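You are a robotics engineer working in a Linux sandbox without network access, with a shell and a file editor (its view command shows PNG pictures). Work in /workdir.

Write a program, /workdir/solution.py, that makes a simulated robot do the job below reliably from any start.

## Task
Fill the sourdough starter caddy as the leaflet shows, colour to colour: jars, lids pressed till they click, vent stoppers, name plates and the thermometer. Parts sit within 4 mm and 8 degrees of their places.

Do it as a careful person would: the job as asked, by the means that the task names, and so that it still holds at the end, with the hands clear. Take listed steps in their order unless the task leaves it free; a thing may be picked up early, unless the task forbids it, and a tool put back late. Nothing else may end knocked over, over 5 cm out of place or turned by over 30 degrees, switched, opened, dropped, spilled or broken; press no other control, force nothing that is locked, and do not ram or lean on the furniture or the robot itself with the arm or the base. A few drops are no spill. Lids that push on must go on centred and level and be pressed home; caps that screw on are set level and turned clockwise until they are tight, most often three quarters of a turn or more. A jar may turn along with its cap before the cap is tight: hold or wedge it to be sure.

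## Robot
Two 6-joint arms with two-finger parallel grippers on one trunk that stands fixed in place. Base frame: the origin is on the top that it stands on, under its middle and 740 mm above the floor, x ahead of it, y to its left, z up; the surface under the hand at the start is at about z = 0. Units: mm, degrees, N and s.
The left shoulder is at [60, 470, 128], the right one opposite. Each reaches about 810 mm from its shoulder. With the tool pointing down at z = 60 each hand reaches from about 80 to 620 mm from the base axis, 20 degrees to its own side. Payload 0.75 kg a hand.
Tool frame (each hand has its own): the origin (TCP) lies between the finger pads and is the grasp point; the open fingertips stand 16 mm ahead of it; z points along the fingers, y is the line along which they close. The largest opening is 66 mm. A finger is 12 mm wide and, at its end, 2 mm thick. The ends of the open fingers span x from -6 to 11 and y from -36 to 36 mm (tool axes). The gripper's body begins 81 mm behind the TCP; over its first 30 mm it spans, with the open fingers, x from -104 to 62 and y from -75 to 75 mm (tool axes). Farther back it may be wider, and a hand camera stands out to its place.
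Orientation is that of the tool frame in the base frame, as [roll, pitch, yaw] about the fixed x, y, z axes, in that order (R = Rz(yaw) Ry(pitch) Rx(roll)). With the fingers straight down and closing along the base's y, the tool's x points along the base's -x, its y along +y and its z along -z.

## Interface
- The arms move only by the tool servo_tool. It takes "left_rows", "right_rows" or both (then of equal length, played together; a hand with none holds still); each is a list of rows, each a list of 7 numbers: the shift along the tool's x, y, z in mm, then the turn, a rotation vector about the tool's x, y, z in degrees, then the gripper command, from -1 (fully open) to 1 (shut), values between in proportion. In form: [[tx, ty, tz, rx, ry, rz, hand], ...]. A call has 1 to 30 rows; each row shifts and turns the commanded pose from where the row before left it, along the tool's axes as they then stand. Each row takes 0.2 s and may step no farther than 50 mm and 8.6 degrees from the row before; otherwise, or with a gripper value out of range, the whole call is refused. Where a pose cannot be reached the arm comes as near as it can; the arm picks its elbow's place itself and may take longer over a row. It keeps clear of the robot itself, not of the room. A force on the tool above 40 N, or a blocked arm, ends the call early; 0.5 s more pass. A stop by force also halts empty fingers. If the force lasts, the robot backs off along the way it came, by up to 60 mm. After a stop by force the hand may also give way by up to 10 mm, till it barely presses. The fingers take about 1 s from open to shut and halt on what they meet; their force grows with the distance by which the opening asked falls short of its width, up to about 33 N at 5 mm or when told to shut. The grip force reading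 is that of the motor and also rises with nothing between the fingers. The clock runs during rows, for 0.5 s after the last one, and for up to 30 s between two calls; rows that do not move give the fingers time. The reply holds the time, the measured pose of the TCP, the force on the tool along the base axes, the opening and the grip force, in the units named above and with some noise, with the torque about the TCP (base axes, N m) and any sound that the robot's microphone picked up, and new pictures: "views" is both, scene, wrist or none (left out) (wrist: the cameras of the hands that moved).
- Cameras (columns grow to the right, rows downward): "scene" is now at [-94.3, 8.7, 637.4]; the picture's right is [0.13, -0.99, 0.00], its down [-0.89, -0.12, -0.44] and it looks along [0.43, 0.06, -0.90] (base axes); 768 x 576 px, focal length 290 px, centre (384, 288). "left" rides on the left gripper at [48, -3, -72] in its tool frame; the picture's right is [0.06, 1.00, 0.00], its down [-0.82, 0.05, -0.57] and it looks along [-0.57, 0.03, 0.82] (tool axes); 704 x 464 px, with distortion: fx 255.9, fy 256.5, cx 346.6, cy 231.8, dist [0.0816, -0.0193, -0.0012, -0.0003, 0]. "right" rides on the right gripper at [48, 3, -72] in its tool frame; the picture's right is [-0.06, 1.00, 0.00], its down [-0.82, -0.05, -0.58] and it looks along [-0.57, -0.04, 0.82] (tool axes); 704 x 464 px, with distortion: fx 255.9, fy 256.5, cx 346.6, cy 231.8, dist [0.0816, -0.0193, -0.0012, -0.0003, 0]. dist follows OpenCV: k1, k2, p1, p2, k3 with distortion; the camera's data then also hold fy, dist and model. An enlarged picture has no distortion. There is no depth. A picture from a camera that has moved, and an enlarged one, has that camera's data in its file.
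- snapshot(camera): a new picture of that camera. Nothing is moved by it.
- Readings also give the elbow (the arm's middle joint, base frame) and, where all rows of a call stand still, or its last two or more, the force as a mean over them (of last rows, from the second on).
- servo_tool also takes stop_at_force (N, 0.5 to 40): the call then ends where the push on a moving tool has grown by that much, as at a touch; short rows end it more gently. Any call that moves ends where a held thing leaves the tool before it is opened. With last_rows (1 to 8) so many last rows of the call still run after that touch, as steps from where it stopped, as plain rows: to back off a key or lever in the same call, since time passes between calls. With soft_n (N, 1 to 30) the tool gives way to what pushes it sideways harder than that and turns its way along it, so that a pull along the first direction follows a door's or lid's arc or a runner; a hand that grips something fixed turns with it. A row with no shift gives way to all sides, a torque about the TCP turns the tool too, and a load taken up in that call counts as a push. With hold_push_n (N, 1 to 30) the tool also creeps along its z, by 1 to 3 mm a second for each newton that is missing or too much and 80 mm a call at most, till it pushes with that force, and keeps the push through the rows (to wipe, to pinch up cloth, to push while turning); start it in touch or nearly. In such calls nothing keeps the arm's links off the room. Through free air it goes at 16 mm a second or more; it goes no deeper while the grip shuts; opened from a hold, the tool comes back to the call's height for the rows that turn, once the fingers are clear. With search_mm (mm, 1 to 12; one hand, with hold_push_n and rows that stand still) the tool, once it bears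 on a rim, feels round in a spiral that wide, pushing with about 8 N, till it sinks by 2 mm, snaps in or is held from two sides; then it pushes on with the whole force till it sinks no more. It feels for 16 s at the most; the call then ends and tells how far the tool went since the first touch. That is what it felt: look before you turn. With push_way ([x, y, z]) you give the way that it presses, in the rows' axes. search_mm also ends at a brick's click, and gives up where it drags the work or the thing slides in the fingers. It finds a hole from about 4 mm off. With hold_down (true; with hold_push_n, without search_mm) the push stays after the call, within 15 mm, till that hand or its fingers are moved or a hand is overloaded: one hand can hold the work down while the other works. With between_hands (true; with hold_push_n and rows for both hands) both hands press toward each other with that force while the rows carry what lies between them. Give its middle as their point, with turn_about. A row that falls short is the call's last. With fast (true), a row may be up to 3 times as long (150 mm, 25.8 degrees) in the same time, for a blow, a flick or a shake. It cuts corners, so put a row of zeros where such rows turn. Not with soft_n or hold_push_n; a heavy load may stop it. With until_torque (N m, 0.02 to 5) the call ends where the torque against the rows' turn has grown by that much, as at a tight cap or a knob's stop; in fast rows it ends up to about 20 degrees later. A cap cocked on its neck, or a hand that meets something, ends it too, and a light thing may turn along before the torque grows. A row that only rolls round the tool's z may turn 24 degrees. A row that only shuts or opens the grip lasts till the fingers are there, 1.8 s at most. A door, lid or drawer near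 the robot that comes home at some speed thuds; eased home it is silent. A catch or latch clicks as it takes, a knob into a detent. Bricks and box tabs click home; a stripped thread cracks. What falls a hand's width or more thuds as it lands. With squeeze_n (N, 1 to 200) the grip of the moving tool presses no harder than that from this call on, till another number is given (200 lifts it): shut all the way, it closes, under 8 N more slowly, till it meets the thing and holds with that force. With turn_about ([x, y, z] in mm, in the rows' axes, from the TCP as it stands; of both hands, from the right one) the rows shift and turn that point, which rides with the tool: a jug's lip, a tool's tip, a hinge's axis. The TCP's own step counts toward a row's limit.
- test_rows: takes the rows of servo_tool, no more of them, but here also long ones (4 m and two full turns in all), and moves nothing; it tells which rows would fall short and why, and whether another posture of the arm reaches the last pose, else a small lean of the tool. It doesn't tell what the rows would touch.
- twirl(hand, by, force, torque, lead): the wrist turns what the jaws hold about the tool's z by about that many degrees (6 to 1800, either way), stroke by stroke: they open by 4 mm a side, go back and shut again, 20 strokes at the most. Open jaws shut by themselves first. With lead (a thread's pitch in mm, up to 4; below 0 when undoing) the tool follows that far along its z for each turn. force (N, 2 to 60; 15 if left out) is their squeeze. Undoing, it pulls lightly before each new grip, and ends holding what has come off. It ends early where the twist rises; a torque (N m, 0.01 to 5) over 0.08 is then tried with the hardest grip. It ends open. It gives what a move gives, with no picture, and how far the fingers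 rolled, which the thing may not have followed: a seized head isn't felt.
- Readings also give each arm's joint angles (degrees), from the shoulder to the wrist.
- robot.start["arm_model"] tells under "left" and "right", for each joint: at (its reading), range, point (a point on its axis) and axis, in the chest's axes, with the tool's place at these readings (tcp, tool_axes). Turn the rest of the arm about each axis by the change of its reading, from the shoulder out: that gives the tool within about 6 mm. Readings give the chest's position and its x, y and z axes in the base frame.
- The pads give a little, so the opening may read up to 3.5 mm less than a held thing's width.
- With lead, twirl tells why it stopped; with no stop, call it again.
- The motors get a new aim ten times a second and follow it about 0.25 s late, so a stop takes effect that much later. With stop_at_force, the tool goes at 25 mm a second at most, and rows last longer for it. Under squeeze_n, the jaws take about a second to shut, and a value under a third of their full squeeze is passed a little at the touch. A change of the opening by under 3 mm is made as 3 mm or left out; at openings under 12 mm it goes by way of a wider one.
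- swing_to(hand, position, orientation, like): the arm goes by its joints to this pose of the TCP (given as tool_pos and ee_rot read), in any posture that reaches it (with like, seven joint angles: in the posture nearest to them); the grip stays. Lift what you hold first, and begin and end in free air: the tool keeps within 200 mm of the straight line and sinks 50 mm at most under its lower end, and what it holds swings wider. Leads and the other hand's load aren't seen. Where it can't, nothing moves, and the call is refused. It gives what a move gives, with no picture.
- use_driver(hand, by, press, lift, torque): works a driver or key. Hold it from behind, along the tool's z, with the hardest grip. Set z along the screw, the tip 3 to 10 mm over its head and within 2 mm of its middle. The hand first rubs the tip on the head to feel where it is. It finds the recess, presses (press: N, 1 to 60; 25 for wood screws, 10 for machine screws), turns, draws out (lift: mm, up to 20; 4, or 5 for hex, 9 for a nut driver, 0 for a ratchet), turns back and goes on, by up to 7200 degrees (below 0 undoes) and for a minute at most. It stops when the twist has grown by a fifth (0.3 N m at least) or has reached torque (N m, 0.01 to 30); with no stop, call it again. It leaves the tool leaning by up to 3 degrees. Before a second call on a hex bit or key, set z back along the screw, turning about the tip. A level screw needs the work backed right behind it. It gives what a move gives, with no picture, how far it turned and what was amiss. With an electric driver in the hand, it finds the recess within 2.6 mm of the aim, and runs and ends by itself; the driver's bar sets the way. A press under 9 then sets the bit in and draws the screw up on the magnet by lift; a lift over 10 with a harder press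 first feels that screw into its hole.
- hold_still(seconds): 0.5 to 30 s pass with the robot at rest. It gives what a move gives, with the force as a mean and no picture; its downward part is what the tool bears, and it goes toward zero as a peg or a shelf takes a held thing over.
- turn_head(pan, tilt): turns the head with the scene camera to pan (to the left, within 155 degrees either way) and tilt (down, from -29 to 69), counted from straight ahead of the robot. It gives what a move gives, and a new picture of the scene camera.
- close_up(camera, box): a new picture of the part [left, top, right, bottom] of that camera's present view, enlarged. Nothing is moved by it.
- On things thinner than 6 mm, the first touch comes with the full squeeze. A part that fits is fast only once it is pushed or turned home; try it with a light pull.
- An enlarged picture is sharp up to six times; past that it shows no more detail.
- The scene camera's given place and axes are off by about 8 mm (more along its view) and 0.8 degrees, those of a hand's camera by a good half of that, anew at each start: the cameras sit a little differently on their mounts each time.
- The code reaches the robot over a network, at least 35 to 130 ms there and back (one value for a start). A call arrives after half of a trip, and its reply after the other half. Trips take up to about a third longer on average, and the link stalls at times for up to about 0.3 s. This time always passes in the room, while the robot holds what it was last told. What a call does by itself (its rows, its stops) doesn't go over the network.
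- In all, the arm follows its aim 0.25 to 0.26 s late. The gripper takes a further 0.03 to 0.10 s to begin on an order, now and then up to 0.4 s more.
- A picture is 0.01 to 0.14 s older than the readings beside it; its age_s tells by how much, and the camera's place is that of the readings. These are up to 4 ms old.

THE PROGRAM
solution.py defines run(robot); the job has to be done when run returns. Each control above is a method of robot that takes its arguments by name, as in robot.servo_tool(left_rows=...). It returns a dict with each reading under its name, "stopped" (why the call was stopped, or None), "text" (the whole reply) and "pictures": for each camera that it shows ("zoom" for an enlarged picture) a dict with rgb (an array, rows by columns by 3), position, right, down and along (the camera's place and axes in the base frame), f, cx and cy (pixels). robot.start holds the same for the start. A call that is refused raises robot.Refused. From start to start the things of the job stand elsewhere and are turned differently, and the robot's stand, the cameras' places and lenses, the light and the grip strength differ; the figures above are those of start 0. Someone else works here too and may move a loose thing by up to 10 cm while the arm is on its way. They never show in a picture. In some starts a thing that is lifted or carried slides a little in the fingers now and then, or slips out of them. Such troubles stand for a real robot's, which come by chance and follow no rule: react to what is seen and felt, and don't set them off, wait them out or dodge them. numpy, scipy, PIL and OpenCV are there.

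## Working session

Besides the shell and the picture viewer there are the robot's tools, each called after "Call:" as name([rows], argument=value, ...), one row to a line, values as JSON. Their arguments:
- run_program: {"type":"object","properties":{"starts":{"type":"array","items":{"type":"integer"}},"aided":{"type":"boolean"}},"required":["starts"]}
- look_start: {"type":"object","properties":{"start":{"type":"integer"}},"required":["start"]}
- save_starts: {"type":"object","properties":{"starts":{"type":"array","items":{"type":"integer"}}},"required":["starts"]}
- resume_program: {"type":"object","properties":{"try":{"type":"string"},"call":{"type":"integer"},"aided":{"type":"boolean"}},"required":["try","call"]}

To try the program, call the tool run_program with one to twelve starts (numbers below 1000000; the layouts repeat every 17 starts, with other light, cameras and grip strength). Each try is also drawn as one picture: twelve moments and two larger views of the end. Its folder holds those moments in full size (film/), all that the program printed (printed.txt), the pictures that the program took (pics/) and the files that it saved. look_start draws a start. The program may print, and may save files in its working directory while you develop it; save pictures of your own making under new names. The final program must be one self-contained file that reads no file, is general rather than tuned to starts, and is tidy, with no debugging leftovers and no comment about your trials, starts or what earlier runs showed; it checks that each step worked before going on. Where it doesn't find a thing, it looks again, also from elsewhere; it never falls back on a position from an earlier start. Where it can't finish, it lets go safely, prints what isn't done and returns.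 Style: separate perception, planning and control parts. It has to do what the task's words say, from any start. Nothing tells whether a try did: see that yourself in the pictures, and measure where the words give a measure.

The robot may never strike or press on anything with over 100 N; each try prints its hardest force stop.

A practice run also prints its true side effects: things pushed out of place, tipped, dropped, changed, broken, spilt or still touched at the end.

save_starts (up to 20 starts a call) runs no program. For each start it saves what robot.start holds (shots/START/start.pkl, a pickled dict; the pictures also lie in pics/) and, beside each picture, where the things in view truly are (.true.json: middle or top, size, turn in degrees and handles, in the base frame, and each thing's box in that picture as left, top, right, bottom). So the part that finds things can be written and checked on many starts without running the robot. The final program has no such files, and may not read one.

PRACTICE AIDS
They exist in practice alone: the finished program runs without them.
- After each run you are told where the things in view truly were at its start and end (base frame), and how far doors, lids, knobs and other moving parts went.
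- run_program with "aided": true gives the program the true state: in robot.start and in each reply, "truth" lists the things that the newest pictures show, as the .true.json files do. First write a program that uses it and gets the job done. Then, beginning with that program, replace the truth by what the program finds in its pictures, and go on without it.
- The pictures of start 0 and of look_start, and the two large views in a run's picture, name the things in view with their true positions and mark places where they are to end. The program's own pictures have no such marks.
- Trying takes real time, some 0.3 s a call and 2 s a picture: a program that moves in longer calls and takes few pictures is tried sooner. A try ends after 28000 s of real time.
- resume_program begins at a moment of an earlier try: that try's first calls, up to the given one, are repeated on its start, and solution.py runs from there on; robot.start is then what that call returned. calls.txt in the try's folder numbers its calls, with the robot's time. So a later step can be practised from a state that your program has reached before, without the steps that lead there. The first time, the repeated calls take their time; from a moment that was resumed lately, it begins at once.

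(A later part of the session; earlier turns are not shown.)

```bash
cd /workdir; cat src/30_find.py
```

```text
# ======================================================================================
# Perception: finding things
# ======================================================================================

def find_camera_mount(views, nominal):
    """The camera's pose in the tool frame, from views that are posed in the tool frame."""
    offsets = grid(range(-12, 13), range(-11, 12), range(-16, 17, 2))
    score = 0
    for view in views:
        edges, = finger_outline(view, np.eye(4))
        dark = cv2.GaussianBlur(likeness(view.rgb, "dark"), (0, 0), 2)
        pixels = view.project(edges.points[::2] + offsets[:, None])
        inside, outside = (sample(dark, pixels + way * edges.normals[::2], np.nan) for way in (3, -3))
        score = score + np.nansum(inside - outside, 1)
    fit = fit_pose(views, finger_outline, shift(offsets[score.argmax()]), [6] * 3 + [0.3] * 3, (6, 4, 2, 2))
    dbg('fingers', fit.support, difference(fit.pose, np.eye(4)))  #dbg
    return inverse(fit.pose) @ nominal if fit.support > 0.5 else None


def steel_on_wood(view, scale):
    """Bright lines next to wood, for a picture with about so many pixels to the mm."""
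    steel = likeness(view.rgb, "steel")
    ridges = cv2.GaussianBlur(steel, (0, 0), 2 * scale) - cv2.GaussianBlur(steel, (0, 0), 6 * scale)
    wood = cv2.GaussianBlur(likeness(view.rgb, "wood"), (0, 0), 6 * scale)
    return np.clip(ridges, -0.5, 0.5) * np.minimum(3 * wood, 1) * (view.cover() > 5e3)


def find_caddy_roughly_known(view, caddy, pivot):
    """The caddy in a view whose own pose may be off by some degrees about the pivot."""
    evidence = steel_on_wood(view, view.focal / length(caddy[:3, 3] - view.pose[:3, 3]))
    points = placed(caddy, np.concatenate(steel_curves())[::3, 0])
    angles = np.arange(-8.75, 9, 1.25)
    swings = shift(pivot) @ frame(turn(grid(angles, angles, angles))) @ shift(-pivot)
    fits = []
    for rise in (-8, 0, 8):
        score = sample(evidence, view.project(placed(swings, points + rise * Z))).sum(1)
        fits += [fit_pose([view], caddy_outline, swing @ shift(rise * Z) @ caddy, [30] * 3 + [5] * 3, (9, 6, 4, 3, 2))
                 for swing in swings[np.argsort(-score)[:2]]]
    return max(fits, key=lambda fit: fit.count)


def from_above(view, height, step=4):
    """Evenly spaced spots on a level square round the robot's work, and their colours."""
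    steps = np.arange(-840, 841, step, dtype=np.float32)
    spots = np.stack(np.broadcast_arrays(300 + steps, steps[:, None], np.float32(height)), -1)
    return spots, sample(view.rgb, view.project(spots))


def find_table(view):
    spots, rgb = from_above(view, 0)
    seen = cv2.morphologyEx(np.uint8(likeness(rgb, "table") > 0.95), cv2.MORPH_OPEN, np.ones((9, 9)))
    xs, ys = spots[0, seen.sum(0) > 100, 0], spots[seen.sum(1) > 60, 0, 1]
    return box(np.ptp(xs) / 2, np.ptp(ys) / 2, -30, 0, (xs[0] + xs[-1]) / 2, (ys[0] + ys[-1]) / 2)


def best_rectangles(spots, evidence, shape, count):
    """Scores and poses, up to half a turn, with which a box's footprint covers most evidence."""
    middle, step = (len(spots) // 2,) * 2, spots[0, 1, 0] - spots[0, 0, 0]
    for _ in range(count):
        places = []
        for yaw in range(-90, 90, 3):
            turning = cv2.getRotationMatrix2D(middle, yaw, 1)
            turned = cv2.warpAffine(evidence, turning, evidence.shape)
            _, score, _, pixel = cv2.minMaxLoc(cv2.blur(turned, (int(2 * shape.a / step), int(2 * shape.b / step))))
            column, row = (cv2.invertAffineTransform(turning) @ (*pixel, 1)).round().clip(0, len(spots) - 1)
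            places.append((score, frame(about(Z, yaw), spots[int(row), int(column)] * [1, 1, 0])))
        score, pose = max(places, key=lambda place: place[0])
        evidence = evidence * (shape.at(pose).distance(spots) > 10)
        yield score, pose


def find_slabs(view, table, slab, cue, count):
    spots, rgb = from_above(view, slab.high)
    return best_rectangles(spots, likeness(rgb, cue) * (table.distance(spots) < slab.high + 1), slab, count)


def fit_slab(view, outline, poses, spread, solids=()):
    view = view.around(poses[0][:3, 3], 260)
    sight = unit(poses[0][:3, 3] - view.pose[:3, 3])
    offsets = grid(range(-20, 21, 4), range(-20, 21, 4), np.linspace(-1, 1, 7) * spread[2]) @ [X, Y, sight]
    poses = seek(view, outline, poses, offsets, 3, solids)
    fits = [fit_pose([view], outline, pose, spread, (14, 10, 6, 4, 3, 2, 2), solids) for pose in poses]
    return max(fits, key=lambda fit: fit.count)


def find_caddy(view, table):
    (_, pose), = find_slabs(view, table, BOARD, "wood", 1)
    return fit_slab(view, caddy_outline, [pose, pose @ frame(about(Z, 180))], [30, 30, 0.1, 0.01, 0.01, 10])


def find_mats(view, table):
    """The parts boards, the left one first."""
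    fits = [fit_slab(view, mat_outline, [pose], [40, 40, 40, 3, 3, 10]) for _, pose in find_slabs(view, table, MAT, "mat", 2)]
    return sorted(fits, key=lambda fit: -fit.pose[1, 3])


def levelling(view, fits):
    """The change of the camera's pose that puts flat things, fitted freely, on the table."""
    eye = view.pose[:3, 3]

    def change(values):
        return shift(eye + values[0] * Z) @ frame(turn([*values[1:], 0])) @ shift(-eye)

    def residuals(values):
        misses = [np.linalg.solve(np.linalg.cholesky(fit.covariance[2:5, 2:5]),
                                  difference(change(values) @ fit.pose, levelled(fit.pose))[2:5]) for fit in fits]
        return np.r_[np.concatenate(misses) / 2, values / [12, 1, 1]]

    return change(least_squares(residuals, np.zeros(3), loss="soft_l1").x)


def levelled(pose):
    return frame(about(Z, heading(pose[:3, 0])), pose[:3, 3] * [1, 1, 0])


def find_leaflet(view, table):
    middle = table.pose[:3, 3] + 0.6 * table.a * X
    poses = [frame(about(Z, yaw) @ about(Y, LEAFLET_LEAN), middle) for yaw in range(-24, 25, 4)]
    poses = seek(view.shrunk(3), leaflet_outline, poses, grid(range(-160, 161, 10), range(-400, 401, 12), [0]), 2)
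    fits = [fit_pose([view], leaflet_outline, pose, [20, 20, 0.1, 0.1, 0.1, 5], (12, 8, 4, 3)) for pose in poses[:2]]
    return max(fits, key=lambda fit: fit.count)


def read_colour_order(view, leaflet):
    """The colours of the lids from left to right in the leaflet's last panel, the view from above."""
    spots = grid([0], np.arange(-LEAFLET.b, -LEAFLET.b / 2 + 2), np.arange(20, 0.35 * LEAFLET.high))
    rgb = sample(view.rgb, view.project(placed(leaflet, spots))).reshape(len(set(spots[:, 1])), -1, 3)
    lids = {}
    for colour in COLOURS:
        _, strength, _, (_, across) = cv2.minMaxLoc(cv2.blur(likeness(rgb, colour), (13, 13)))
        if strength > 0.15:
            lids[colour] = across
    dbg('leaflet', lids)  #dbg
    if len(lids) == len(COLOURS) and np.ptp(np.diff(sorted(lids.values()))) < 9:
        return sorted(lids, key=lids.get, reverse=True)
    return None


@functools.cache
def surface(kind):
    """Points on a part's surface."""
    points = []
    for solid in SHAPES[kind]:
        corners = solid.corners(12)
        foot, top = corners[corners[:, 2] == solid.low], corners[corners[:, 2] == solid.high]
        points.extend(np.linspace(foot, top, int((solid.high - solid.low) / 15) + 2))
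    return np.concatenate(points)


def hovering(bench, kind, pose):
    """How far a part's lowest point is over what lies under it."""
    points = placed(pose, surface(kind))
    return (points[:, 2] - bench.floor(points + 0.1 * (pose[:3, 3] - points))).min()


def brought_to_rest(view, bench, kind, pose):
    """Slides a pose along the line of sight till the part rests on what lies under it."""
    sight = view.pose[:3, 3] - pose[:3, 3]
    poses = [shift(rise * sight / sight[2]) @ pose for rise in sorted(range(-12, 19), key=abs)]
    return min(poses, key=lambda pose: max(abs(hovering(bench, kind, pose)), 0.6))


def standing_out(view, colour, scale):
    """A map of the pixels that have a colour; for none, of those that are whiter than the ground."""
    if colour:
        return likeness(view.rgb, colour)
    blue = view.rgb[..., 2]
    ground = cv2.medianBlur(blue, 2 * int(32 * scale) + 1)
    return likeness(view.rgb, "grey") * ramp(blue / (ground + np.float32(1)), 0.95, 1.2)


def likely_spots(view, bench, colour, count):
    """Places on the table, the likeliest first, that have a colour and hold no known part."""
    view = view.shrunk(2)
    scale = view.scale(view.at_height(view.centre, 0))
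    known = bench.others() + ROBOT_BASE + ([] if colour else [LEAFLET.at(bench.leaflet)])
    evidence = standing_out(view, colour, scale) * (view.cover(known) > 5e3)
    evidence = cv2.GaussianBlur(evidence, (0, 0), 6 * scale)
    rows, columns = np.nonzero((evidence >= cv2.dilate(evidence, np.ones((11, 11)))) & (evidence > 0.08))
    spots = view.at_height(np.c_[columns, rows][np.argsort(-evidence[rows, columns])], 20)
    behind, aside, _ = placed(inverse(bench.leaflet), spots).T
    on_leaflet = (behind > 15) & (np.abs(aside) < LEAFLET.b + 0.4 * behind)
    chosen = []
    for spot in spots[(bench.table.distance(spots) < 21) & ~on_leaflet]:
        if len(chosen) < count and all(length(spot - other) > 22 for other in chosen):
            chosen.append(spot)
    return chosen


def resting_poses(view, bench, part, spot):
    """The ways in which a part may lie so that its most telling side is seen at a spot."""
    for rotation in RESTING[part.kind]:
        landmark = rotation @ part_outline(part)(view, frame(rotation, spot))[0].points.mean(0)
        rise = landmark[2] - (surface(part.kind) @ rotation[2]).min()
        floor = bench.floor(view.at_height(view.project(spot), rise + 5) - landmark * (part.kind == "jar"))
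        yield frame(rotation, view.at_height(view.project(spot), floor + rise) - landmark)


def mark_of(fit):
    """How much to believe in a part's fit; upright is the likeliest."""
    return fit.support * min(1, fit.count / 25) + 0.06 * fit.pose[2, 2]


def is_convincing(fit, kind):
    return mark_of(fit) > (0.78 if kind == "stopper" else 0.55)


def fit_loose_part(view, bench, part, spot, guesses=()):
    """The best of a part's resting poses near a spot, and of some guesses."""
    view = view.around(spot, 35 if part.kind == "stopper" else 85)
    others, spans = bench.others(part) + bench.fittings()[-1:], np.array([5, 4, 3, 2, 2]) * max(1, view.scale(spot) / 2)
    steps = np.arange(-10, 11, 2) if part.kind == "stopper" else np.arange(-20, 21, 2.5)
    offsets, blur = grid(steps, steps, [0]), 1.6 * view.scale(spot)
    for home in bench.homes(part.kind):
        if length(view.project(home[:3, 3]) - view.project(spot)) < 40 * view.scale(spot):
            pose, = seek(view, part_outline(part, sunk=True), [home], offsets / 3, blur, others)
            fit = fit_pose([view], part_outline(part, sunk=True), pose, [3, 3, 0.3, 0.3, 0.3, 0.5], spans, others)
            if fit.support > 0.65:
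                return replace(fit, pose=frame(fit.pose[:3, :3], [*fit.pose[:2, 3], home[2, 3]]))
    poses = seek(view, part_outline(part), resting_poses(view, bench, part, spot), offsets, blur, others)
    poses = poses[:3] + [pose for pose in poses[3:] if pose[2, 2] > 0.99][:1]
    poses += seek(view, part_outline(part), guesses, offsets, blur, others)
    lean = 8 if part.kind in ("jar", "lid") else 1.5
    fit = max((fit_pose([view], part_outline(part), pose, [10, 10, 1, lean, lean, 8], spans, others) for pose in poses), key=mark_of)
    return replace(fit, pose=brought_to_rest(view, bench, part.kind, fit.pose))


def laid_thermometer(bench, dial, bearing):
    """How the thermometer rests with its dial over a spot and its stem along a bearing."""
    reaches, height = np.arange(10, 112, 4), bench.floor(dial) + DIAL.a
    floors = bench.floor(dial + reaches[:, None] * about(Z, bearing)[:, 0])
    rise = np.degrees(np.arctan2(floors + STEM.a - height, reaches).max())
    return frame(about(Z, bearing) @ about(Y, -90 - rise), [*dial[:2], height]) @ shift(-DIAL_MIDDLE)


def fit_thermometer(view, bench, part, dial, bearing):
    """Finds a lying thermometer's stem near a guess, then tries the dial all along that line."""
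    poses = [laid_thermometer(bench, dial, bearing + swing) for swing in np.arange(-15, 16, 1.5)]
    view, outline, others = view.around(poses[10][:3, 3], 100), part_outline(part), bench.others(part)
    scale, axes = view.scale(dial), about(Z, bearing)

    def best_fit(starts):
        spans = np.array([5, 4, 3, 2, 2]) * max(0.8, scale / 2)
        return max((fit_pose([view], outline, start, [10, 10, 1.5, 2, 2, 8], spans, others) for start in starts), key=mark_of)

    fit = best_fit(seek(view, outline, poses, grid(range(-21, 22, 3), range(-14, 15), [0]) @ axes.T, max(1.7, 0.8 * scale), others)[:10])
    fit = best_fit(shift(np.arange(-18, 19, 3)[:, None] * axes[:, 0]) @ fit.pose)
    return replace(fit, pose=brought_to_rest(view, bench, part.kind, fit.pose))


def thermometer_fits(view, bench, part):
    """Fits the thermometer, either way round, to the clearest thin lines not accounted for."""
    spots, rgb = from_above(view, 10, 2)
    thin = ramp(cv2.absdiff(rgb, cv2.medianBlur(rgb, 9)).max(-1).astype(np.float32), 6, 22)
    known = bench.others() + bench.fittings() + bench.mat_rims() + ROBOT_BASE
    known += [replace(LEAFLET, a=12, b=LEAFLET.b + 8, low=-8).at(bench.leaflet), BOARD.at(bench.caddy)]
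    thin *= (sample(view.cover(known), view.project(spots)) > 5e3) & (bench.table.distance(spots - 25 * Z) < -12)
    for strength, stem in best_rectangles(spots, thin, box(45, 2, 0, 10), 4):
        if strength > 0.2:
            for dial in placed(stem, [(55, 0, 10), (-55, 0, 10)]):
                fit = fit_thermometer(view, bench, part, dial, heading(stem[:3, 3] - dial))
                yield replace(fit, support=fit.support * min(1, 0.5 + strength))


def find_parts(view, bench):
    """Gives a pose to each part that has none and that the view shows."""
    for colour, kinds in [(colour, STEPS) for colour in COLOURS] + [(None, ["thermometer"]), (None, ["stopper"])]:
        wanted = [part for part in bench.parts if part.pose is None and part.colour == colour and part.kind in kinds]
        if not wanted:
            continue
        if kinds == ["thermometer"]:
            finds = [(fit, "thermometer") for fit in thermometer_fits(view, bench, wanted[0])]
        else:
            finds = [(fit_loose_part(view, bench, part, spot), kind)
                     for spot in likely_spots(view, bench, colour, len(wanted) + (2 if colour else 10))
                     for kind, part in {part.kind: part for part in wanted}.items()]
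        finds.sort(key=lambda find: -mark_of(find[0]))
        dbg(colour, [(k[:3], round(float(mark_of(f)), 2), f.pose[:2, 3].round().tolist()) for f, k in finds[:len(wanted) + 2]])  #dbg
        for fit, kind in finds:
            takers = [part for part in wanted if part.kind == kind and part.pose is None]
            core = placed(fit.pose, surface(kind) * 0.7)
            if takers and is_convincing(fit, kind) and all((solid.distance(core) < 0).mean() < 0.15 for solid in bench.others()):
                takers[0].pose = fit.pose


def refit(views, outline, pose, spread, solids=(), axes=np.eye(3)):
    """Fits an outline that is known to within twice its spread (mm and degrees along the axes)."""
    scale = views[-1].scale(pose[:3, 3])
    offsets = grid(*(1.5 * np.arange(-int(1.4 * doubt), int(1.4 * doubt) + 1) for doubt in spread[:3])) @ axes.T
    start, = seek(views[-1], outline, [pose], offsets[np.argsort(length(offsets))], min(1.2 * scale, 4), solids)
    return fit_pose(views, outline, start, spread, np.maximum(np.array([2.5, 1.5, 1, 0.6, 0.4]) * scale, 2), solids, axes, pose)


def steadied(view, part, pose, expected):
    """Keeps a stopper at its expected distance if it is seen end on, where its chamfer misleads."""
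    sight = unit(view.pose[:3, 3] - pose[:3, 3])
    doubt = (part.kind == "stopper") * ramp(angle_between(sight, pose[:3, 2]), 24, 16)
    return shift(doubt * sight * (sight @ (expected - pose)[:3, 3])) @ pose


def refit_part(views, bench, part, pose, spread):
    sunk = part.place is not None or any(length((home - pose)[:3, 3]) < 15 for home in bench.homes(part.kind))
    fit = refit(views, part_outline(part, sunk), pose, spread, bench.others(part))
    return replace(fit, pose=steadied(views[-1], part, fit.pose, pose))


def find_part_nearby(view, bench, part):
    """How a part lies that is close to where it was thought to be; None if it is not there."""
    if part.kind == "thermometer":
        fit = fit_thermometer(view, bench, part, placed(part.pose, DIAL_MIDDLE), heading(-part.pose[:3, 2]))
    else:
        spot = placed(part.pose, part_outline(part)(view, part.pose)[0].points.mean(0))
        fit = fit_loose_part(view, bench, part, spot, [part.pose])
    pose = aligned(part.kind, fit.pose, part.pose)
    dbg('  nearby', mark_of(fit), difference(pose, part.pose))  #dbg
    return pose if mark_of(fit) > 0.6 else None


def trace_stem(view, pose, hinge):
    """Pivots a held thermometer about its dial till its stem ends where the view's upright line does."""
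    smooth = cv2.GaussianBlur(view.rgb.astype(np.float32), (0, 0), 1.2)
    down, across = (np.abs(slope).max(-1) for slope in np.gradient(smooth, axis=(0, 1)))
    upright, level = (slope / (slope + 1.5) for slope in ((across - down - 0.4).clip(0), (down - 0.3 * across - 1).clip(0)))
    cover, dial = view.cover([replace(DIAL, a=18, b=18).at(pose)]), placed(pose, DIAL.high * Z)
    for step in (1, 0.125):
        outward = np.cross(pose[:3, 2], hinge)
        swings = step * grid(range(-40, 41), np.arange(-7, 8) * 0.2)
        turns = turn(swings @ [hinge, outward])
        poses = shift(dial) @ frame(turns) @ shift(-dial) @ pose
        points = placed(poses, np.linspace(STEM.low, STEM.high, 80)[:, None] * Z)
        ends = placed(poses, STEM_TIP.low * Z) + STEM_TIP.a * turns @ outward
        left, middle, right = (view.project(points + way * STEM.a * hinge) for way in (-1, 0, 1))
        evidence = (sample(upright, left) + sample(upright, right)) / 2 - 1.5 * sample(level, middle)
        seen = length(np.gradient(middle, axis=1)) * view.shows(points, 3) * (sample(cover, middle) > view.depth(points))
        score = (seen * (evidence - 0.25)).sum(1) + 3 * sample(level, view.project(ends))
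        best = (score - np.where(view.shows(ends, 3), 0.05, 2) * length(swings)).argmax()
        pose = poses[best]
    return Fit(pose, seen[best] @ (evidence[best] > 0.25) / max(seen[best].sum(), 20), seen[best].sum())


def fit_in_hand(view, tool, part, held, sunk=False):
    """The pose of a held part in the tool frame; it can slide and pivot between the pads."""
    outline, scale, axes = part_outline(part, sunk), view.scale(tool[:3, 3]), tool[:3, :3]
    if part.kind != "stopper":      # the fingers hide nothing that is between them, but they shade a stopper's sides
        view = replace(view, blinds=[])
    if part.kind == "thermometer":
        pose = tool @ held if sunk else trace_stem(view, tool @ held, axes[:, 1]).pose
        fit = refit([view], outline, pose, [4, 0.3, 4, 0.7, 1, 0.7], axes=axes)
        fit = fit if sunk else trace_stem(view, fit.pose, axes[:, 1])
    else:
        pivoted = tool @ shift(FINGERTIP / 2) @ frame(about(Y, range(-60, 61, 6))) @ shift(-FINGERTIP / 2) @ held
        offsets = grid(np.arange(-9, 10, 1.5), [0], np.arange(-9, 13, 1.5)) @ axes.T
        starts = [tool @ held] + seek(view, outline, pivoted, offsets, 0.8 * scale)[:2]
        spans = np.maximum(np.array([2.5, 1.5, 1, 0.6, 0.4]) * scale, 2)
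        fits = [fit_pose([view], outline, start, [3, 0.3, 3, 0.7, 8, 0.7], spans, (), axes, tool @ held) for start in starts]
        fit = max(fits, key=lambda fit: fit.count * (1.05 if fit is fits[0] else 1))
    return replace(fit, pose=aligned(part.kind, inverse(tool) @ steadied(view, part, fit.pose, tool @ held), held))
```

```bash
cd /workdir; cat src/40_plan.py
```

```text
# ======================================================================================
# Planning: grips, places to regrip, and ways through the air
# ======================================================================================

@dataclass
class Handling:
    """How a kind of part is held and put in its place."""
    width: float        # between the fingers
    height: float       # of the grip on the part's axis
    depth: float        # of that point behind the fingers' ends
    hover: float        # from where the hand comes straight down on it, or with it
    travel: float       # from the rim of its place down to its seat
    touch: float        # the force by which it is known to have come to rest
    lean_cost: float    # of putting it in with a hand that leans by 30 degrees


HANDLING = {
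    "jar": Handling(52, 12, 13, 70, 16.5, 12, 2.0),
    "lid": Handling(55, -2, 4.5, 50, 11, 8, 4.0),
    "stopper": Handling(18, 6.5, 5.5, 50, 11, 8, 1.5),
    "plate": Handling(52, 7, 9, 55, 9.5, 7, 0.7),
    "thermometer": Handling(34, 53, 9, 65, 40, 6, 0.1),
}
# How a part can be set down on the way: its tilt, the number of headings, the cost of the risk.
LAYOVERS = {
    "jar": [(0, 1, 0), (90, 8, 2)],
    "lid": [(0, 1, 0), (90, 4, 8)],
    "stopper": [(0, 1, 2), (90, 8, 3)],
    "plate": [(0, 18, 5)],
    "thermometer": [(82, 8, 1)],
}
PARKED = {side: backward(side, frame(about(Y, 180), shoulder * [0, 0.915, 0] + [300, 0, 320]))
          for side, shoulder in SHOULDER.items()}
LOWEST_JOINTS = np.array([-170, -95, 30, -140, 15, -166])
HIGHEST_JOINTS = np.array([170, 66, 170, 140, 119, 166])
GRIP_ANGLES = sorted({way * angle for way in (1, -1) for angle in (0, 8, 16, 24, 32, 40, 48, 56, 64, 72, 80, 90, 105, 120, 135)})
END_ON = 30         # the grip angle at which the hand's camera looks along the part's axis
REGRIP_COST = 6.0


@dataclass
class Move:
    """One hand takes a part at a tool pose, to set it down at a pose of the part."""
    side: str
    take: np.ndarray
    target: np.ndarray


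def openings(kind):
    """How wide the fingers are to take a part, and to leave it."""
    return min(HANDLING[kind].width + 16, FULL_OPENING), HANDLING[kind].width + 8


@functools.cache
def grips(kind):
    """Tool poses in the part's frame; those in one row hold the part alike."""
    headings = np.arange(90, 450, 180 if kind == "plate" else 15)
    rotations = about(Z, headings) @ about(Y, np.array(GRIP_ANGLES)[:, None] + 180)
    poses = frame(rotations, HANDLING[kind].height * Z) @ shift(HANDLING[kind].depth * Z - FINGERTIP)
    return poses.reshape(-1, 1, 4, 4) if kind == "plate" else poses


def centred(kind, held):
    """A part's pose in the tool frame, once the shutting fingers have lined it up."""
    if kind == "plate":
        rotation = turn_between(held[:3, 0], np.sign(held[1, 0]) * Y)
    else:
        rotation = turn_between(held[:3, 2], held[:3, 2] * [1, 0, 1])
    gripped = HANDLING[kind].height * Z
    return frame(rotation @ held[:3, :3], placed(held, gripped) * [1, 0, 1]) @ shift(-gripped)


def blindness(kind, held):
    """The cost of seating a part so held that the camera cannot tell where its lower end is."""
    angle = np.degrees(np.arctan2(held[..., 0, 2], -held[..., 2, 2]))
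    if kind == "thermometer":
        return np.where((angle > 47) & (angle < 100), ((angle - 82) / 10) ** 2, np.inf)
    return {"stopper": 3, "plate": 9}.get(kind, 0) * ramp(np.abs(angle - END_ON), 15, 3)


def lifted(tool, height):
    """A tool pose raised without closing in on what is between its fingers."""
    across = tool[..., :3, 1]
    return shift(height * unit(Z - across * across[..., 2:])) @ tool


def posture_cost(model, tools, hover):
    """Infinite where the arm cannot get to the poses and above them, high near its limits."""
    joints = model.joints(np.array([tools, lifted(tools, hover)]))
    room = np.minimum(joints - LOWEST_JOINTS, HIGHEST_JOINTS - joints).min(0)
    cost = (ramp(room, [10, 8, 25, 60, 15, 40], np.zeros(6)) ** 2 * [1, 1, 4, 2, 2, 0.5]).sum(-1)
    cost += (tools[..., 2, 1] / 0.25) ** 2 + 0.2 * (joints[0, ..., 5] / 180) ** 2
    return np.where((room > 0).all(-1) & (np.abs(tools[..., 2, 1]) < 0.6), cost, np.inf)


def gaps(solids, points, within=150):
    """The distance of points from the nearest of the solids that are near their middle."""
    flat = points.reshape(-1, 3)
    middle = (flat.min(0) + flat.max(0)) / 2
    reach = length(flat - middle).max() + within
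    return functools.reduce(np.minimum, (solid.distance(points) for solid in solids if solid.distance(middle) < reach),
                            np.full(points.shape[:-1], float(within)))


class Planner:
    """Plans for one part, or for an empty hand, among everything else on the bench."""

    def __init__(self, bench, models, part=None):
        self.bench, self.models, self.part = bench, models, part
        self.ground = [replace(bench.table, a=2000, b=2000)]
        self.ground += [replace(slab, a=slab.a + 4, b=slab.b + 4) for slab in bench.slabs()]
        self.things = bench.others(part) + bench.fittings() + ROBOT_BASE + KEEP_OUT + [LEAFLET.at(bench.leaflet)]

    def crowding_cost(self, tools, opening):
        """Infinite where the hand would touch something on its way down, high where it is close."""
        balls = hand_balls(opening)
        points = placed(np.array([lifted(tools, height) for height in (0, 20, 50)]), balls[:, :3])
        to_things = (gaps(self.things, points, 60) - balls[:, 3]).min((0, 2))
        to_ground = gaps(self.ground, points[0], 60) - balls[:, 3]
        gap = np.minimum(to_things, to_ground[:, balls[:, 2] < -25].min(1) - 3)
        overhang = (self.bench.table.distance(points[0] * [1, 1, 0] - 15 * Z) + balls[:, 3]).max(1)
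        cost = 5 * ramp(gap, 13, 0) ** 2 + ((overhang - 30).clip(0) / 25) ** 2
        return np.where((gap > 0.5) & (to_ground.min(1) > 0.5), cost, np.inf)

    def free_spots(self):
        """Level spots with room around them, spread over the table."""
        spots = grid(range(100, 561, 20), range(-460, 461, 20), [0])
        floors = self.bench.floor(spots[:, None] + np.r_[spokes(12) * 25, spokes(16) * 45])
        spots[:, 2] = floors.max(1)
        room = gaps(self.things, spots + 12 * Z, 110) * (np.ptp(floors, axis=1) == 0) * (spots[:, 2] < BOARD.high)
        chosen = []
        for spot in spots[np.argsort(np.abs(spots[:, 1]) / 20 - room)][:(room > 55).sum()]:
            if all(length(spot - other) > 45 + abs(spot[1]) / 4 for other in chosen):
                chosen.append(spot)
        return chosen

    def layovers(self):
        """Poses in which the part can be set down to be taken anew, each with a cost of its own."""
        kind = self.part.kind
        for slot in self.bench.slots() if kind == "plate" else []:
            if gaps(self.bench.others(), slot[None, :3, 3]) > 10:
                yield from ((slot @ frame(about(Z, way)), 2) for way in (0, 180))
        for spot in self.free_spots():
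            for tilt, count, cost in LAYOVERS[kind]:
                for rotation in orientations(tilt, count):
                    pose = frame(rotation, spot - (surface(kind) @ rotation[2]).min() * Z)
                    points = placed(pose, surface(kind))
                    if gaps(self.things, points).min() > 25 and np.ptp(self.bench.floor(points)) == 0:
                        yield pose, cost + length(spot - self.part.pose[:3, 3]) / 1000

    def stances(self, tools, lean_cost=1.0):
        """For each hand, the cost of tool poses, things around aside."""
        leaning = lean_cost * (angle_between(tools[..., :3, 2], -Z) / 30) ** 2
        leaning += 3 * ramp(tools[..., 2, 0], -0.3, -0.8)      # the camera would look past the work
        return np.array([posture_cost(model, tools, HANDLING[self.part.kind].hover) + leaning for model in self.models.values()])

    def add_crowding(self, costs, tools, opening):
        possible = np.isfinite(costs).any(0)
        if possible.any():
            costs[:, possible] += self.crowding_cost(tools[possible], opening)

    def way_to_put(self, held, target):
        """For a part in the hand: the target, or failing that a layover, and the tool pose there."""
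        kind = self.part.kind
        spun = frame(about(Z, np.arange(0, 360, 360 if kind == "plate" else 10))) @ inverse(held)

        def best_at(pose, extra):
            costs = self.stances(pose @ spun)
            self.add_crowding(costs, pose @ spun, openings(kind)[1] - 2)
            return costs.min() + extra, pose, pose @ spun[costs.argmin()]

        best = (np.inf,) if target is None else best_at(target, blindness(kind, held) if self.bench.is_on_caddy(target) else 0)
        if np.isinf(best[0]):
            best = min(itertools.starmap(best_at, self.layovers()), key=lambda option: option[0], default=best)
        dbg('  put', best[0], best[-1] is not None and len(best) > 1 and best[1] is target)  #dbg
        return best[1:] if np.isfinite(best[0]) else None

    def spare_stance(self):
        """A tool pose with the fingertips just over a free spot."""
        spots = shift(np.array(self.free_spots()) + 24 * Z)
        tools = (spots[:, None] @ frame(orientations(180, 8))).reshape(-1, 4, 4)
        return tools[(self.stances(tools)[0] + self.crowding_cost(tools, FULL_OPENING)).argmin()]

    def next_move(self, seat, setbacks=()):
        """The first move of the cheapest way to the seat; tool poses that failed cost more."""
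        kind = self.part.kind
        poses, extras = [self.part.pose, seat], [np.inf, 0]
        costs = [self.stances(self.part.pose @ grips(kind)), self.stances(seat @ grips(kind), HANDLING[kind].lean_cost)]
        costs[1] += blindness(kind, inverse(grips(kind)))
        for pose, cost, opening in zip(poses, costs, openings(kind)):
            self.add_crowding(cost, pose @ grips(kind), opening)
            for side, tool in setbacks:
                apart = np.abs((pose @ grips(kind) - tool)[..., :3, :] * [40, 40, 40, 1]).max((-1, -2))
                cost[list(self.models).index(side)] += 1.5 * ramp(apart, 30, 10)
        checked, way = {0, 1}, self.cheapest_way(costs, extras)
        if way[0] > 2 * REGRIP_COST:
            for pose, extra in self.layovers():
                poses.append(pose)
                extras.append(extra)
                costs.append(self.stances(pose @ grips(kind)))
            way = self.cheapest_way(costs, extras)
        while unchecked := {stop for stop, _ in way[1]} - checked:
            for stop in unchecked:
                self.add_crowding(costs[stop], poses[stop] @ grips(kind), openings(kind)[0])
            checked |= unchecked
            way = self.cheapest_way(costs, extras)
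        dbg('plan', self.part, way[0], [(stop, poses[stop][:2, 3].round().tolist(), 'LR'[hold[0]], GRIP_ANGLES[hold[1] // (1 + (kind == 'plate'))]) for stop, hold in way[1]])  #dbg
        if not way[1]:
            return None
        stop, hold = way[1][0]
        return Move(list(self.models)[hold[0]], poses[0] @ grips(kind)[hold[1], costs[0][hold].argmin()], poses[stop])

    @staticmethod
    def cheapest_way(costs, extras):
        """The cost and the (stop, (hand, grip)) legs of the best way from stop 0 to stop 1."""
        holding = np.array([cost.min(-1).ravel() for cost in costs])
        remaining = np.where(np.arange(len(costs)) == 1, 0, np.inf)
        for _ in range(4):
            putting = holding + (remaining + extras)[:, None]
            taking = holding + putting.min(0)
            remaining = np.minimum(remaining, REGRIP_COST + taking.min(1))
        stop, legs = 0, []
        while stop != 1 and np.isfinite(remaining[0]):
            hold = taking[stop].argmin()
            stop = int(putting[:, hold].argmin())
            legs.append((stop, np.unravel_index(hold, costs[0].shape[:2])))
        return remaining[0], legs

    def clearances(self, side, joints, opening, load=None):
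        """How near the arm and its load (points in the tool frame) come to anything."""
        balls = hand_balls(opening)
        if load is not None:
            balls = np.r_[balls, np.c_[load, np.zeros(len(load))]]
        _, wrist, elbow = forward(side, joints)
        forearm = np.linspace(wrist, elbow, 6, axis=1)
        points = np.concatenate([placed(self.models[side].tool(joints), balls[:, :3]), forearm], 1)
        return (gaps(self.things + self.ground, points) - np.r_[balls[:, 3], [45] * 6]).min(1)

    def raised(self, side, joints, height):
        """The joints with the tool at a height, drawn in as far as the arm's reach demands."""
        model = self.models[side]
        tool = model.tool(joints)
        tool[2, 3] = max(height, tool[2, 3])
        while (joints := model.joints(tool))[2] < LOWEST_JOINTS[2]:
            tool[:3, 3] -= 4 * about(Z, joints[0])[:, 0]
        return joints.clip(LOWEST_JOINTS, HIGHEST_JOINTS)

    def route(self, side, start, goal, opening, load=None):
        """Joint waypoints of a low way that keeps its distance from everything, if there is one."""
        heights = self.models[side].tool(np.array([start, goal]))[:, 2, 3]
        best = (-10, None)
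        for detour, rise in itertools.product(range(4), (-np.inf, 0, 30, 60, 100, 140, 190)):
            up, down = ([end] + [np.r_[self.raised(side, end, low + share * (heights.max() + rise - low))[:5], end[5]]
                                 for share in (0.5, 1)] for end, low in zip((start, goal), heights))
            tucked = [np.r_[end[0], PARKED[side][1:5], end[5]] for end in (start, goal)]
            across = ([], [np.r_[down[-1][0], up[-1][1:]]], [np.r_[up[-1][0], down[-1][1:]]], tucked)[detour]
            waypoints = np.array(up + across + down[::-1])
            path = np.vstack([np.linspace(a, b, int(np.abs((b - a) / [2, 2, 3, 4, 4, 10]).max()) + 2)
                              for a, b in zip(waypoints, waypoints[1:])])
            free = self.clearances(side, path, opening, load)
            gone = np.r_[0, np.cumsum(length(np.diff(forward(side, path)[0][:, :3, 3], axis=0)))]
            needed = np.minimum(np.minimum(free[0] + gone / 6, free[-1] + (gone[-1] - gone) / 6) - 3, 22)
            best = max(best, ((free - needed).min(), waypoints[1:]), key=lambda option: option[0])
            if best[0] >= 0:
                break
        return best[1]
```

```bash
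cd /workdir; cat src/60_control.py
```

```text
# ======================================================================================
# Control: the link to the robot, its head and its arms
# ======================================================================================

class Trouble(Exception):
    """A step did not go as planned."""


class Link:
    """Passes calls to the robot and keeps its newest readings."""

    def __init__(self, robot):
        self.robot = robot
        self.readings = robot.start
        self.clicks = 0

    def call(self, name, **arguments):
        try:
            reply = getattr(self.robot, name)(**arguments)
        except self.robot.Refused as refusal:
            raise Trouble(f"{name} was refused: {refusal}") from None
        if "left_tool_pos" in reply:
            self.readings = reply
        self.clicks += any(sound in str(reply.get("heard")) for sound in ("click", "snap"))
        if reply.get("heard"): dbg('  HEARD', reply["heard"])  #dbg
        return reply

    def close_up(self, camera, box):
        return self.call("close_up", camera=camera, box=[int(edge) for edge in box])["pictures"]["zoom"]


class Head:
    """The scene camera; its view is pieced together from enlarged pictures."""

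    def __init__(self, link):
        self.link = link
        self.mount = np.eye(4)      # the camera's true pose in the frame of its reported one

    def look(self, pan=0):
        rows, columns = np.array(self.link.call("turn_head", pan=pan, tilt=60)["pictures"]["scene"]["rgb"].shape[:2]) // 3
        tiles = [[self.link.close_up("scene", np.array([i, j, i + 1, j + 1]) * [columns, rows, columns, rows])
                  for i in range(3)] for j in range(3)]
        first = tiles[0][0]
        view = View(np.vstack([np.hstack([tile["rgb"] for tile in row]) for row in tiles]), first["f"],
                    np.array([first["cx"], first["cy"]]) - 0.5, camera_pose(first) @ self.mount)
        view.rgb = cv2.transform(view.rgb, np.diag(colour_gains(view, grid(range(100, 600, 10), range(-500, 500, 10), [0]))))
        return view


class Arm:
    """Moves one arm through joint angles, allowing for its sag and for the play from friction."""

    PLAY = np.array([0.16, 0.3, 0.05, 0.15, 0.16, 0.2])
    PLAY_PER_LEVER = np.array([0, 0.1, 0.09, 0.1, 0.18, 0])
    SAG_PER_LEVER = np.array([0, 0.16, 0.08, 0.25, 0.12, 0])
    JERK = np.array([0.04, 0.1, 0.1, 0.14, 0.1, 0.1])
    STIFFNESS = np.array([3.0, 4.3, 6.2, 1.1, 3.0, 0.27])       # N m a degree

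    def __init__(self, link, side):
        self.link, self.side = link, side
        picture = link.call("snapshot", camera=side)["pictures"][side]
        self.lens = View(picture["rgb"], picture["f"], np.array([picture["cx"], picture["cy"]]), camera_pose(picture))
        self.model = ArmModel(side, inverse(forward(side, self.joints)[0]) @ self.lens.pose)
        self.aim = self.joints              # the joint angles that the motors were last sent to
        self.lean = np.zeros(6)             # the way in which each joint was last driven
        self.bias = np.zeros(6)             # what the model of sag and play leaves unexplained
        self.grip = 1 - 2 * min(self.opening, FULL_OPENING) / FULL_OPENING
        self.gains = np.ones(3)             # even out the camera's colour cast

    def reading(self, name):
        return self.link.readings[f"{self.side}_{name}"]

    @property
    def opening(self):
        return self.reading("width")

    @property
    def lift_force(self):
        return self.reading("contact_force")[2]

    @property
    def joints(self):
        """The joint readings, made finer with the reading of the tool's position."""
        joints = np.delete(self.reading("joint angles"), 2) * JOINT_SIGNS[self.side]
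        slopes = jacobian(self.side, joints)
        miss = self.reading("tool_pos") - forward(self.side, joints)[0][:3, 3]
        return joints + slopes.T @ np.linalg.solve(slopes @ slopes.T + np.eye(3), miss)

    @property
    def tool(self):
        return self.model.tool(self.joints)

    def lead(self, joints):
        """How far the aim must be ahead of the joints to keep them going as they lean."""
        lever = -jacobian(self.side, joints, (0, 0, -110))[2]
        return self.lean * (self.PLAY + self.PLAY_PER_LEVER * np.abs(lever)) - self.SAG_PER_LEVER * lever

    def send(self, aims, **options):
        """Plays rows that lead through the aims, splitting those that are too long."""
        path = [self.aim]
        for aim in aims:
            step = difference(*forward(self.side, [aim, path[-1]])[0])
            path.extend(np.linspace(path[-1], aim, int(max(length(step[:3]) / 45, length(step[3:]) / 7.5)) + 2)[1:])
        poses = forward(self.side, path)[0]
        steps = inverse(poses[:-1]) @ poses[1:]
        rows = np.c_[steps[:, :3, 3], turn_vector(steps[:, :3, :3]), np.full(len(steps), self.grip)]
        for first in range(0, len(rows), 30):
            reply = self.link.call("servo_tool", **{f"{self.side}_rows": rows[first:first + 30].tolist()}, **options)
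            self.aim = path[min(first + 30, len(rows))]
            if reply["stopped"] or "out of reach" in reply["text"]:
                self.aim, self.bias = self.joints, np.zeros(6)
                raise Trouble(reply["stopped"] or "the arm fell short")

    def swing(self, joints):
        """Goes by the robot's own way to some joint angles, which also makes the aim known."""
        pose = forward(self.side, joints)[0]
        self.link.call("swing_to", hand=self.side, position=pose[:3, 3].tolist(),
                       orientation=Rotation.from_matrix(pose[:3, :3]).as_euler("xyz", degrees=True).tolist(),
                       like=np.insert(joints * JOINT_SIGNS[self.side], 2, 0).tolist())
        self.aim, self.lean, self.bias = joints, np.zeros(6), np.zeros(6)

    def drive(self, goals, free=True, slack=0.05):
        """Takes the joints through some angles, a row each; in free air it learns from the miss."""
        aims, reached, driven = [], self.joints, np.zeros(6, bool)
        for goal in goals:
            moves = np.abs(goal - reached) > slack
            self.lean = np.where(moves, np.sign(goal - reached), self.lean)
            reached, driven = np.where(moves, goal, reached), driven | moves
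            aims.append(np.where(driven, reached + self.bias + self.lead(reached), self.aim))
        self.send(aims)
        if free:
            self.bias = np.where(driven, self.aim - self.joints - self.lead(self.joints), self.bias).clip(-1, 1)

    def follow(self, waypoints, pace=25.0, free=True):
        """Drives through joint waypoints at up to so many mm a row, easing in and out."""
        path = np.vstack([self.joints, waypoints])
        path = np.vstack([path[:1]] + [np.linspace(a, b, 13)[1:] for a, b in zip(path, path[1:])])
        poses = forward(self.side, path)[0]
        steps = inverse(poses[:-1]) @ poses[1:]
        effort = np.max([length(steps[:, :3, 3]) / pace, length(turn_vector(steps[:, :3, :3])) / 7,
                         np.abs(np.diff(path, axis=0)).max(1) / 12], 0)
        effort = np.r_[0, np.cumsum(effort + 1e-6)]
        rows = np.arange(int(effort[-1] + min(effort[-1], 2.5)) + 1)
        progress = np.cumsum(np.minimum(np.minimum(rows + 1, rows[::-1] + 0.6), 3))
        progress = progress / progress[-1] * effort[-1]
        self.drive(np.array([np.interp(progress, effort, angles) for angles in path.T]).T, free)

    def move(self, pose, pace=12.0, free=True):
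        """Takes the tool to a nearby pose along a straight line."""
        start = self.tool
        shares = np.linspace(0, 1, 5)[1:, None]
        self.follow(self.model.joints(nudged(start, shares * difference(pose, start))), pace, free)

    def nudge(self, slopes, miss):
        """Makes up a miss with as few joints as will do, since each moves in jerks."""
        best = (np.inf, None)
        for count in (1, 2, 3):
            for chosen in map(list, itertools.combinations(range(5), count)):
                part = slopes[:, chosen]
                step = np.linalg.solve(part.T @ part + 0.2 * np.eye(count), part.T @ miss)
                jerk = np.where(np.sign(step) == self.lean[chosen], 1, 1.5) * self.JERK[chosen]
                cost = length(part @ step - miss) ** 2 + ((part * jerk) ** 2).sum() + 0.2 * step @ step
                best = min(best, (cost, np.eye(6)[:, chosen] @ step), key=lambda option: option[0])
        self.drive([self.joints + best[1]], slack=1e-3)

    def settle(self, pose, point, sideways, upward, tries=10, slant=Z):
        """Brings a point of the tool to where the pose has it, along and across an upward slant."""
        measure = np.linalg.inv(np.c_[X, Y, slant])
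        weights = np.diag([1, 1, min(1, 1.5 * sideways / upward)])
        log = []  #dbg
        for attempt in range(tries):
            miss = measure @ (placed(pose, point) - placed(self.tool, point))
            log.append(str(miss))  #dbg
            if self.lift_force > 14:
                self.push(self.joints, point, 0)
                log.append('BEARS')  #dbg
                break
            askew = length(difference(pose, self.tool)[3:]) > 1.8
            if length(miss[:2]) < sideways * (1 + attempt / 10) and abs(miss[2]) < upward and not askew:
                break
            if askew or length(miss[:2]) > 4 or abs(miss[2]) > 10:
                self.move(pose, pace=6)
            else:
                miss[2] *= abs(miss[2]) > 0.8 * upward
                self.nudge(weights @ measure @ self.model.slopes(self.joints, point), weights @ miss)
        dbg('  settle', len(log) - 1, ' '.join(log), difference(self.tool, pose)[3:])  #dbg

    def height_over(self, pose, point):
        return (placed(self.tool, point) - placed(pose, point))[2]

    def thread(self, pose, point):
        """Lets a point of the tool sink through its place in the pose, by the shoulder alone."""
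        joints = self.model.joints(pose)
        slopes = self.model.slopes(joints, point)
        rise = np.eye(6)[1] / slopes[2, 1]
        self.settle(self.model.tool(joints + 6 * rise), point, 0.5, 2.5, slant=slopes @ rise)
        height = self.height_over(pose, point)
        if variant():  #dbg
            old = self.lead(self.joints); self.lean[[2, 4]] *= 0.3; self.aim0 = self.aim + self.lead(self.joints) - old  #dbg
            self.lean[1] = 1; g = (self.joints + self.bias + self.lead(self.joints))[1]  #dbg
            self.send([np.where(np.eye(6)[1], g - share * (height + 3) * rise, self.aim0) for share in (0.4, 0.7, 1)])  #dbg
            dbg('  poised', np.linalg.inv(np.c_[X, Y, slopes @ rise]) @ (placed(self.tool, point) - placed(pose, point)), self.lift_force); return  #dbg
        self.drive([self.joints - share * (height + 3) * rise for share in (0.4, 0.7, 1)], free=False)
        dbg('  poised', np.linalg.inv(np.c_[X, Y, slopes @ rise]) @ (placed(self.tool, point) - placed(pose, point)), self.lift_force)  #dbg

    def lower(self, pose, point, force, overshoot):
        """Lowers a point of the tool toward a pose, and a little beyond, till it bears on something."""
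        before, height = np.inf, self.height_over(pose, point)
        log = []  #dbg
        while -overshoot < height < before - 2:
            self.move(shift((height - np.clip(height / 2, 4.5, 10)) * Z) @ pose, pace=5, free=False)
            log.append('%.1f/%.0fN' % (self.height_over(pose, point), self.lift_force))  #dbg
            if self.height_over(pose, point) > height - 2:
                self.push(self.joints, point, force)
                log.append('p%.1f' % self.height_over(pose, point))  #dbg
            before, height = height, self.height_over(pose, point)
        dbg('  lower', *log, difference(self.tool, pose))  #dbg
        self.push(self.joints, point, 0)

    def push(self, joints, point, force):
        """Has a point of the tool push straight down; the shoulder drives, the other joints hold."""
        self.lean = np.eye(6)[1] * (force > 0)
        torques = -force * np.degrees(self.model.slopes(joints, point)[2]) / 1000
        self.send(np.linspace(self.aim, joints + self.lead(joints) + torques / self.STIFFNESS, 3)[1:])

    def press_till_click(self, point):
        """Presses harder and harder, from a touch, till something is heard or the force nears its limit."""
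        joints, heard = self.joints, self.link.clicks
        log = []  #dbg
        for force in (13, 18, 23, 27, 30, 33, 35, 37):
            joints[1] = self.joints[1]
            self.push(joints, point, force)
            log.append('e%.0f:%s' % (force, self.reading("contact_force")))  #dbg
            if self.link.clicks > heard or length(np.array(self.reading("contact_force"))) > 35:
                break
        dbg('  press', *log, self.link.clicks - heard)  #dbg
        self.push(self.joints, point, 0)

        self.grip = float(np.clip(1 - 2 * opening / FULL_OPENING, -1, 1))
        self.send([self.aim])

    def look(self, points=None):
        """A view from the hand's camera, enlarged so far that it still takes in the points."""
        size = np.array(self.lens.rgb.shape[1::-1])
        middle, share = size * [0.5, 0.4], 0.7
        if points is not None:
            pixels = replace(self.lens, pose=self.tool @ self.model.camera).project(points)
            middle, share = (pixels.min(0) + pixels.max(0)) / 2, np.clip((np.ptp(pixels, axis=0) / size).max(), 0.3, 0.9)
        half = share * size / 2
        middle = middle.clip(half, size - half)
        picture = self.link.close_up(self.side, np.r_[middle - half, middle + half])
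        tool, opening = self.tool, min(self.opening, FULL_OPENING)
        return View(cv2.transform(picture["rgb"], np.diag(self.gains)), picture["f"], np.array([picture["cx"], picture["cy"]]) - 0.5,
                    tool @ self.model.camera, [placed(tool, hull) for hull in finger_hulls(opening)],
                    self.joints, opening)
```

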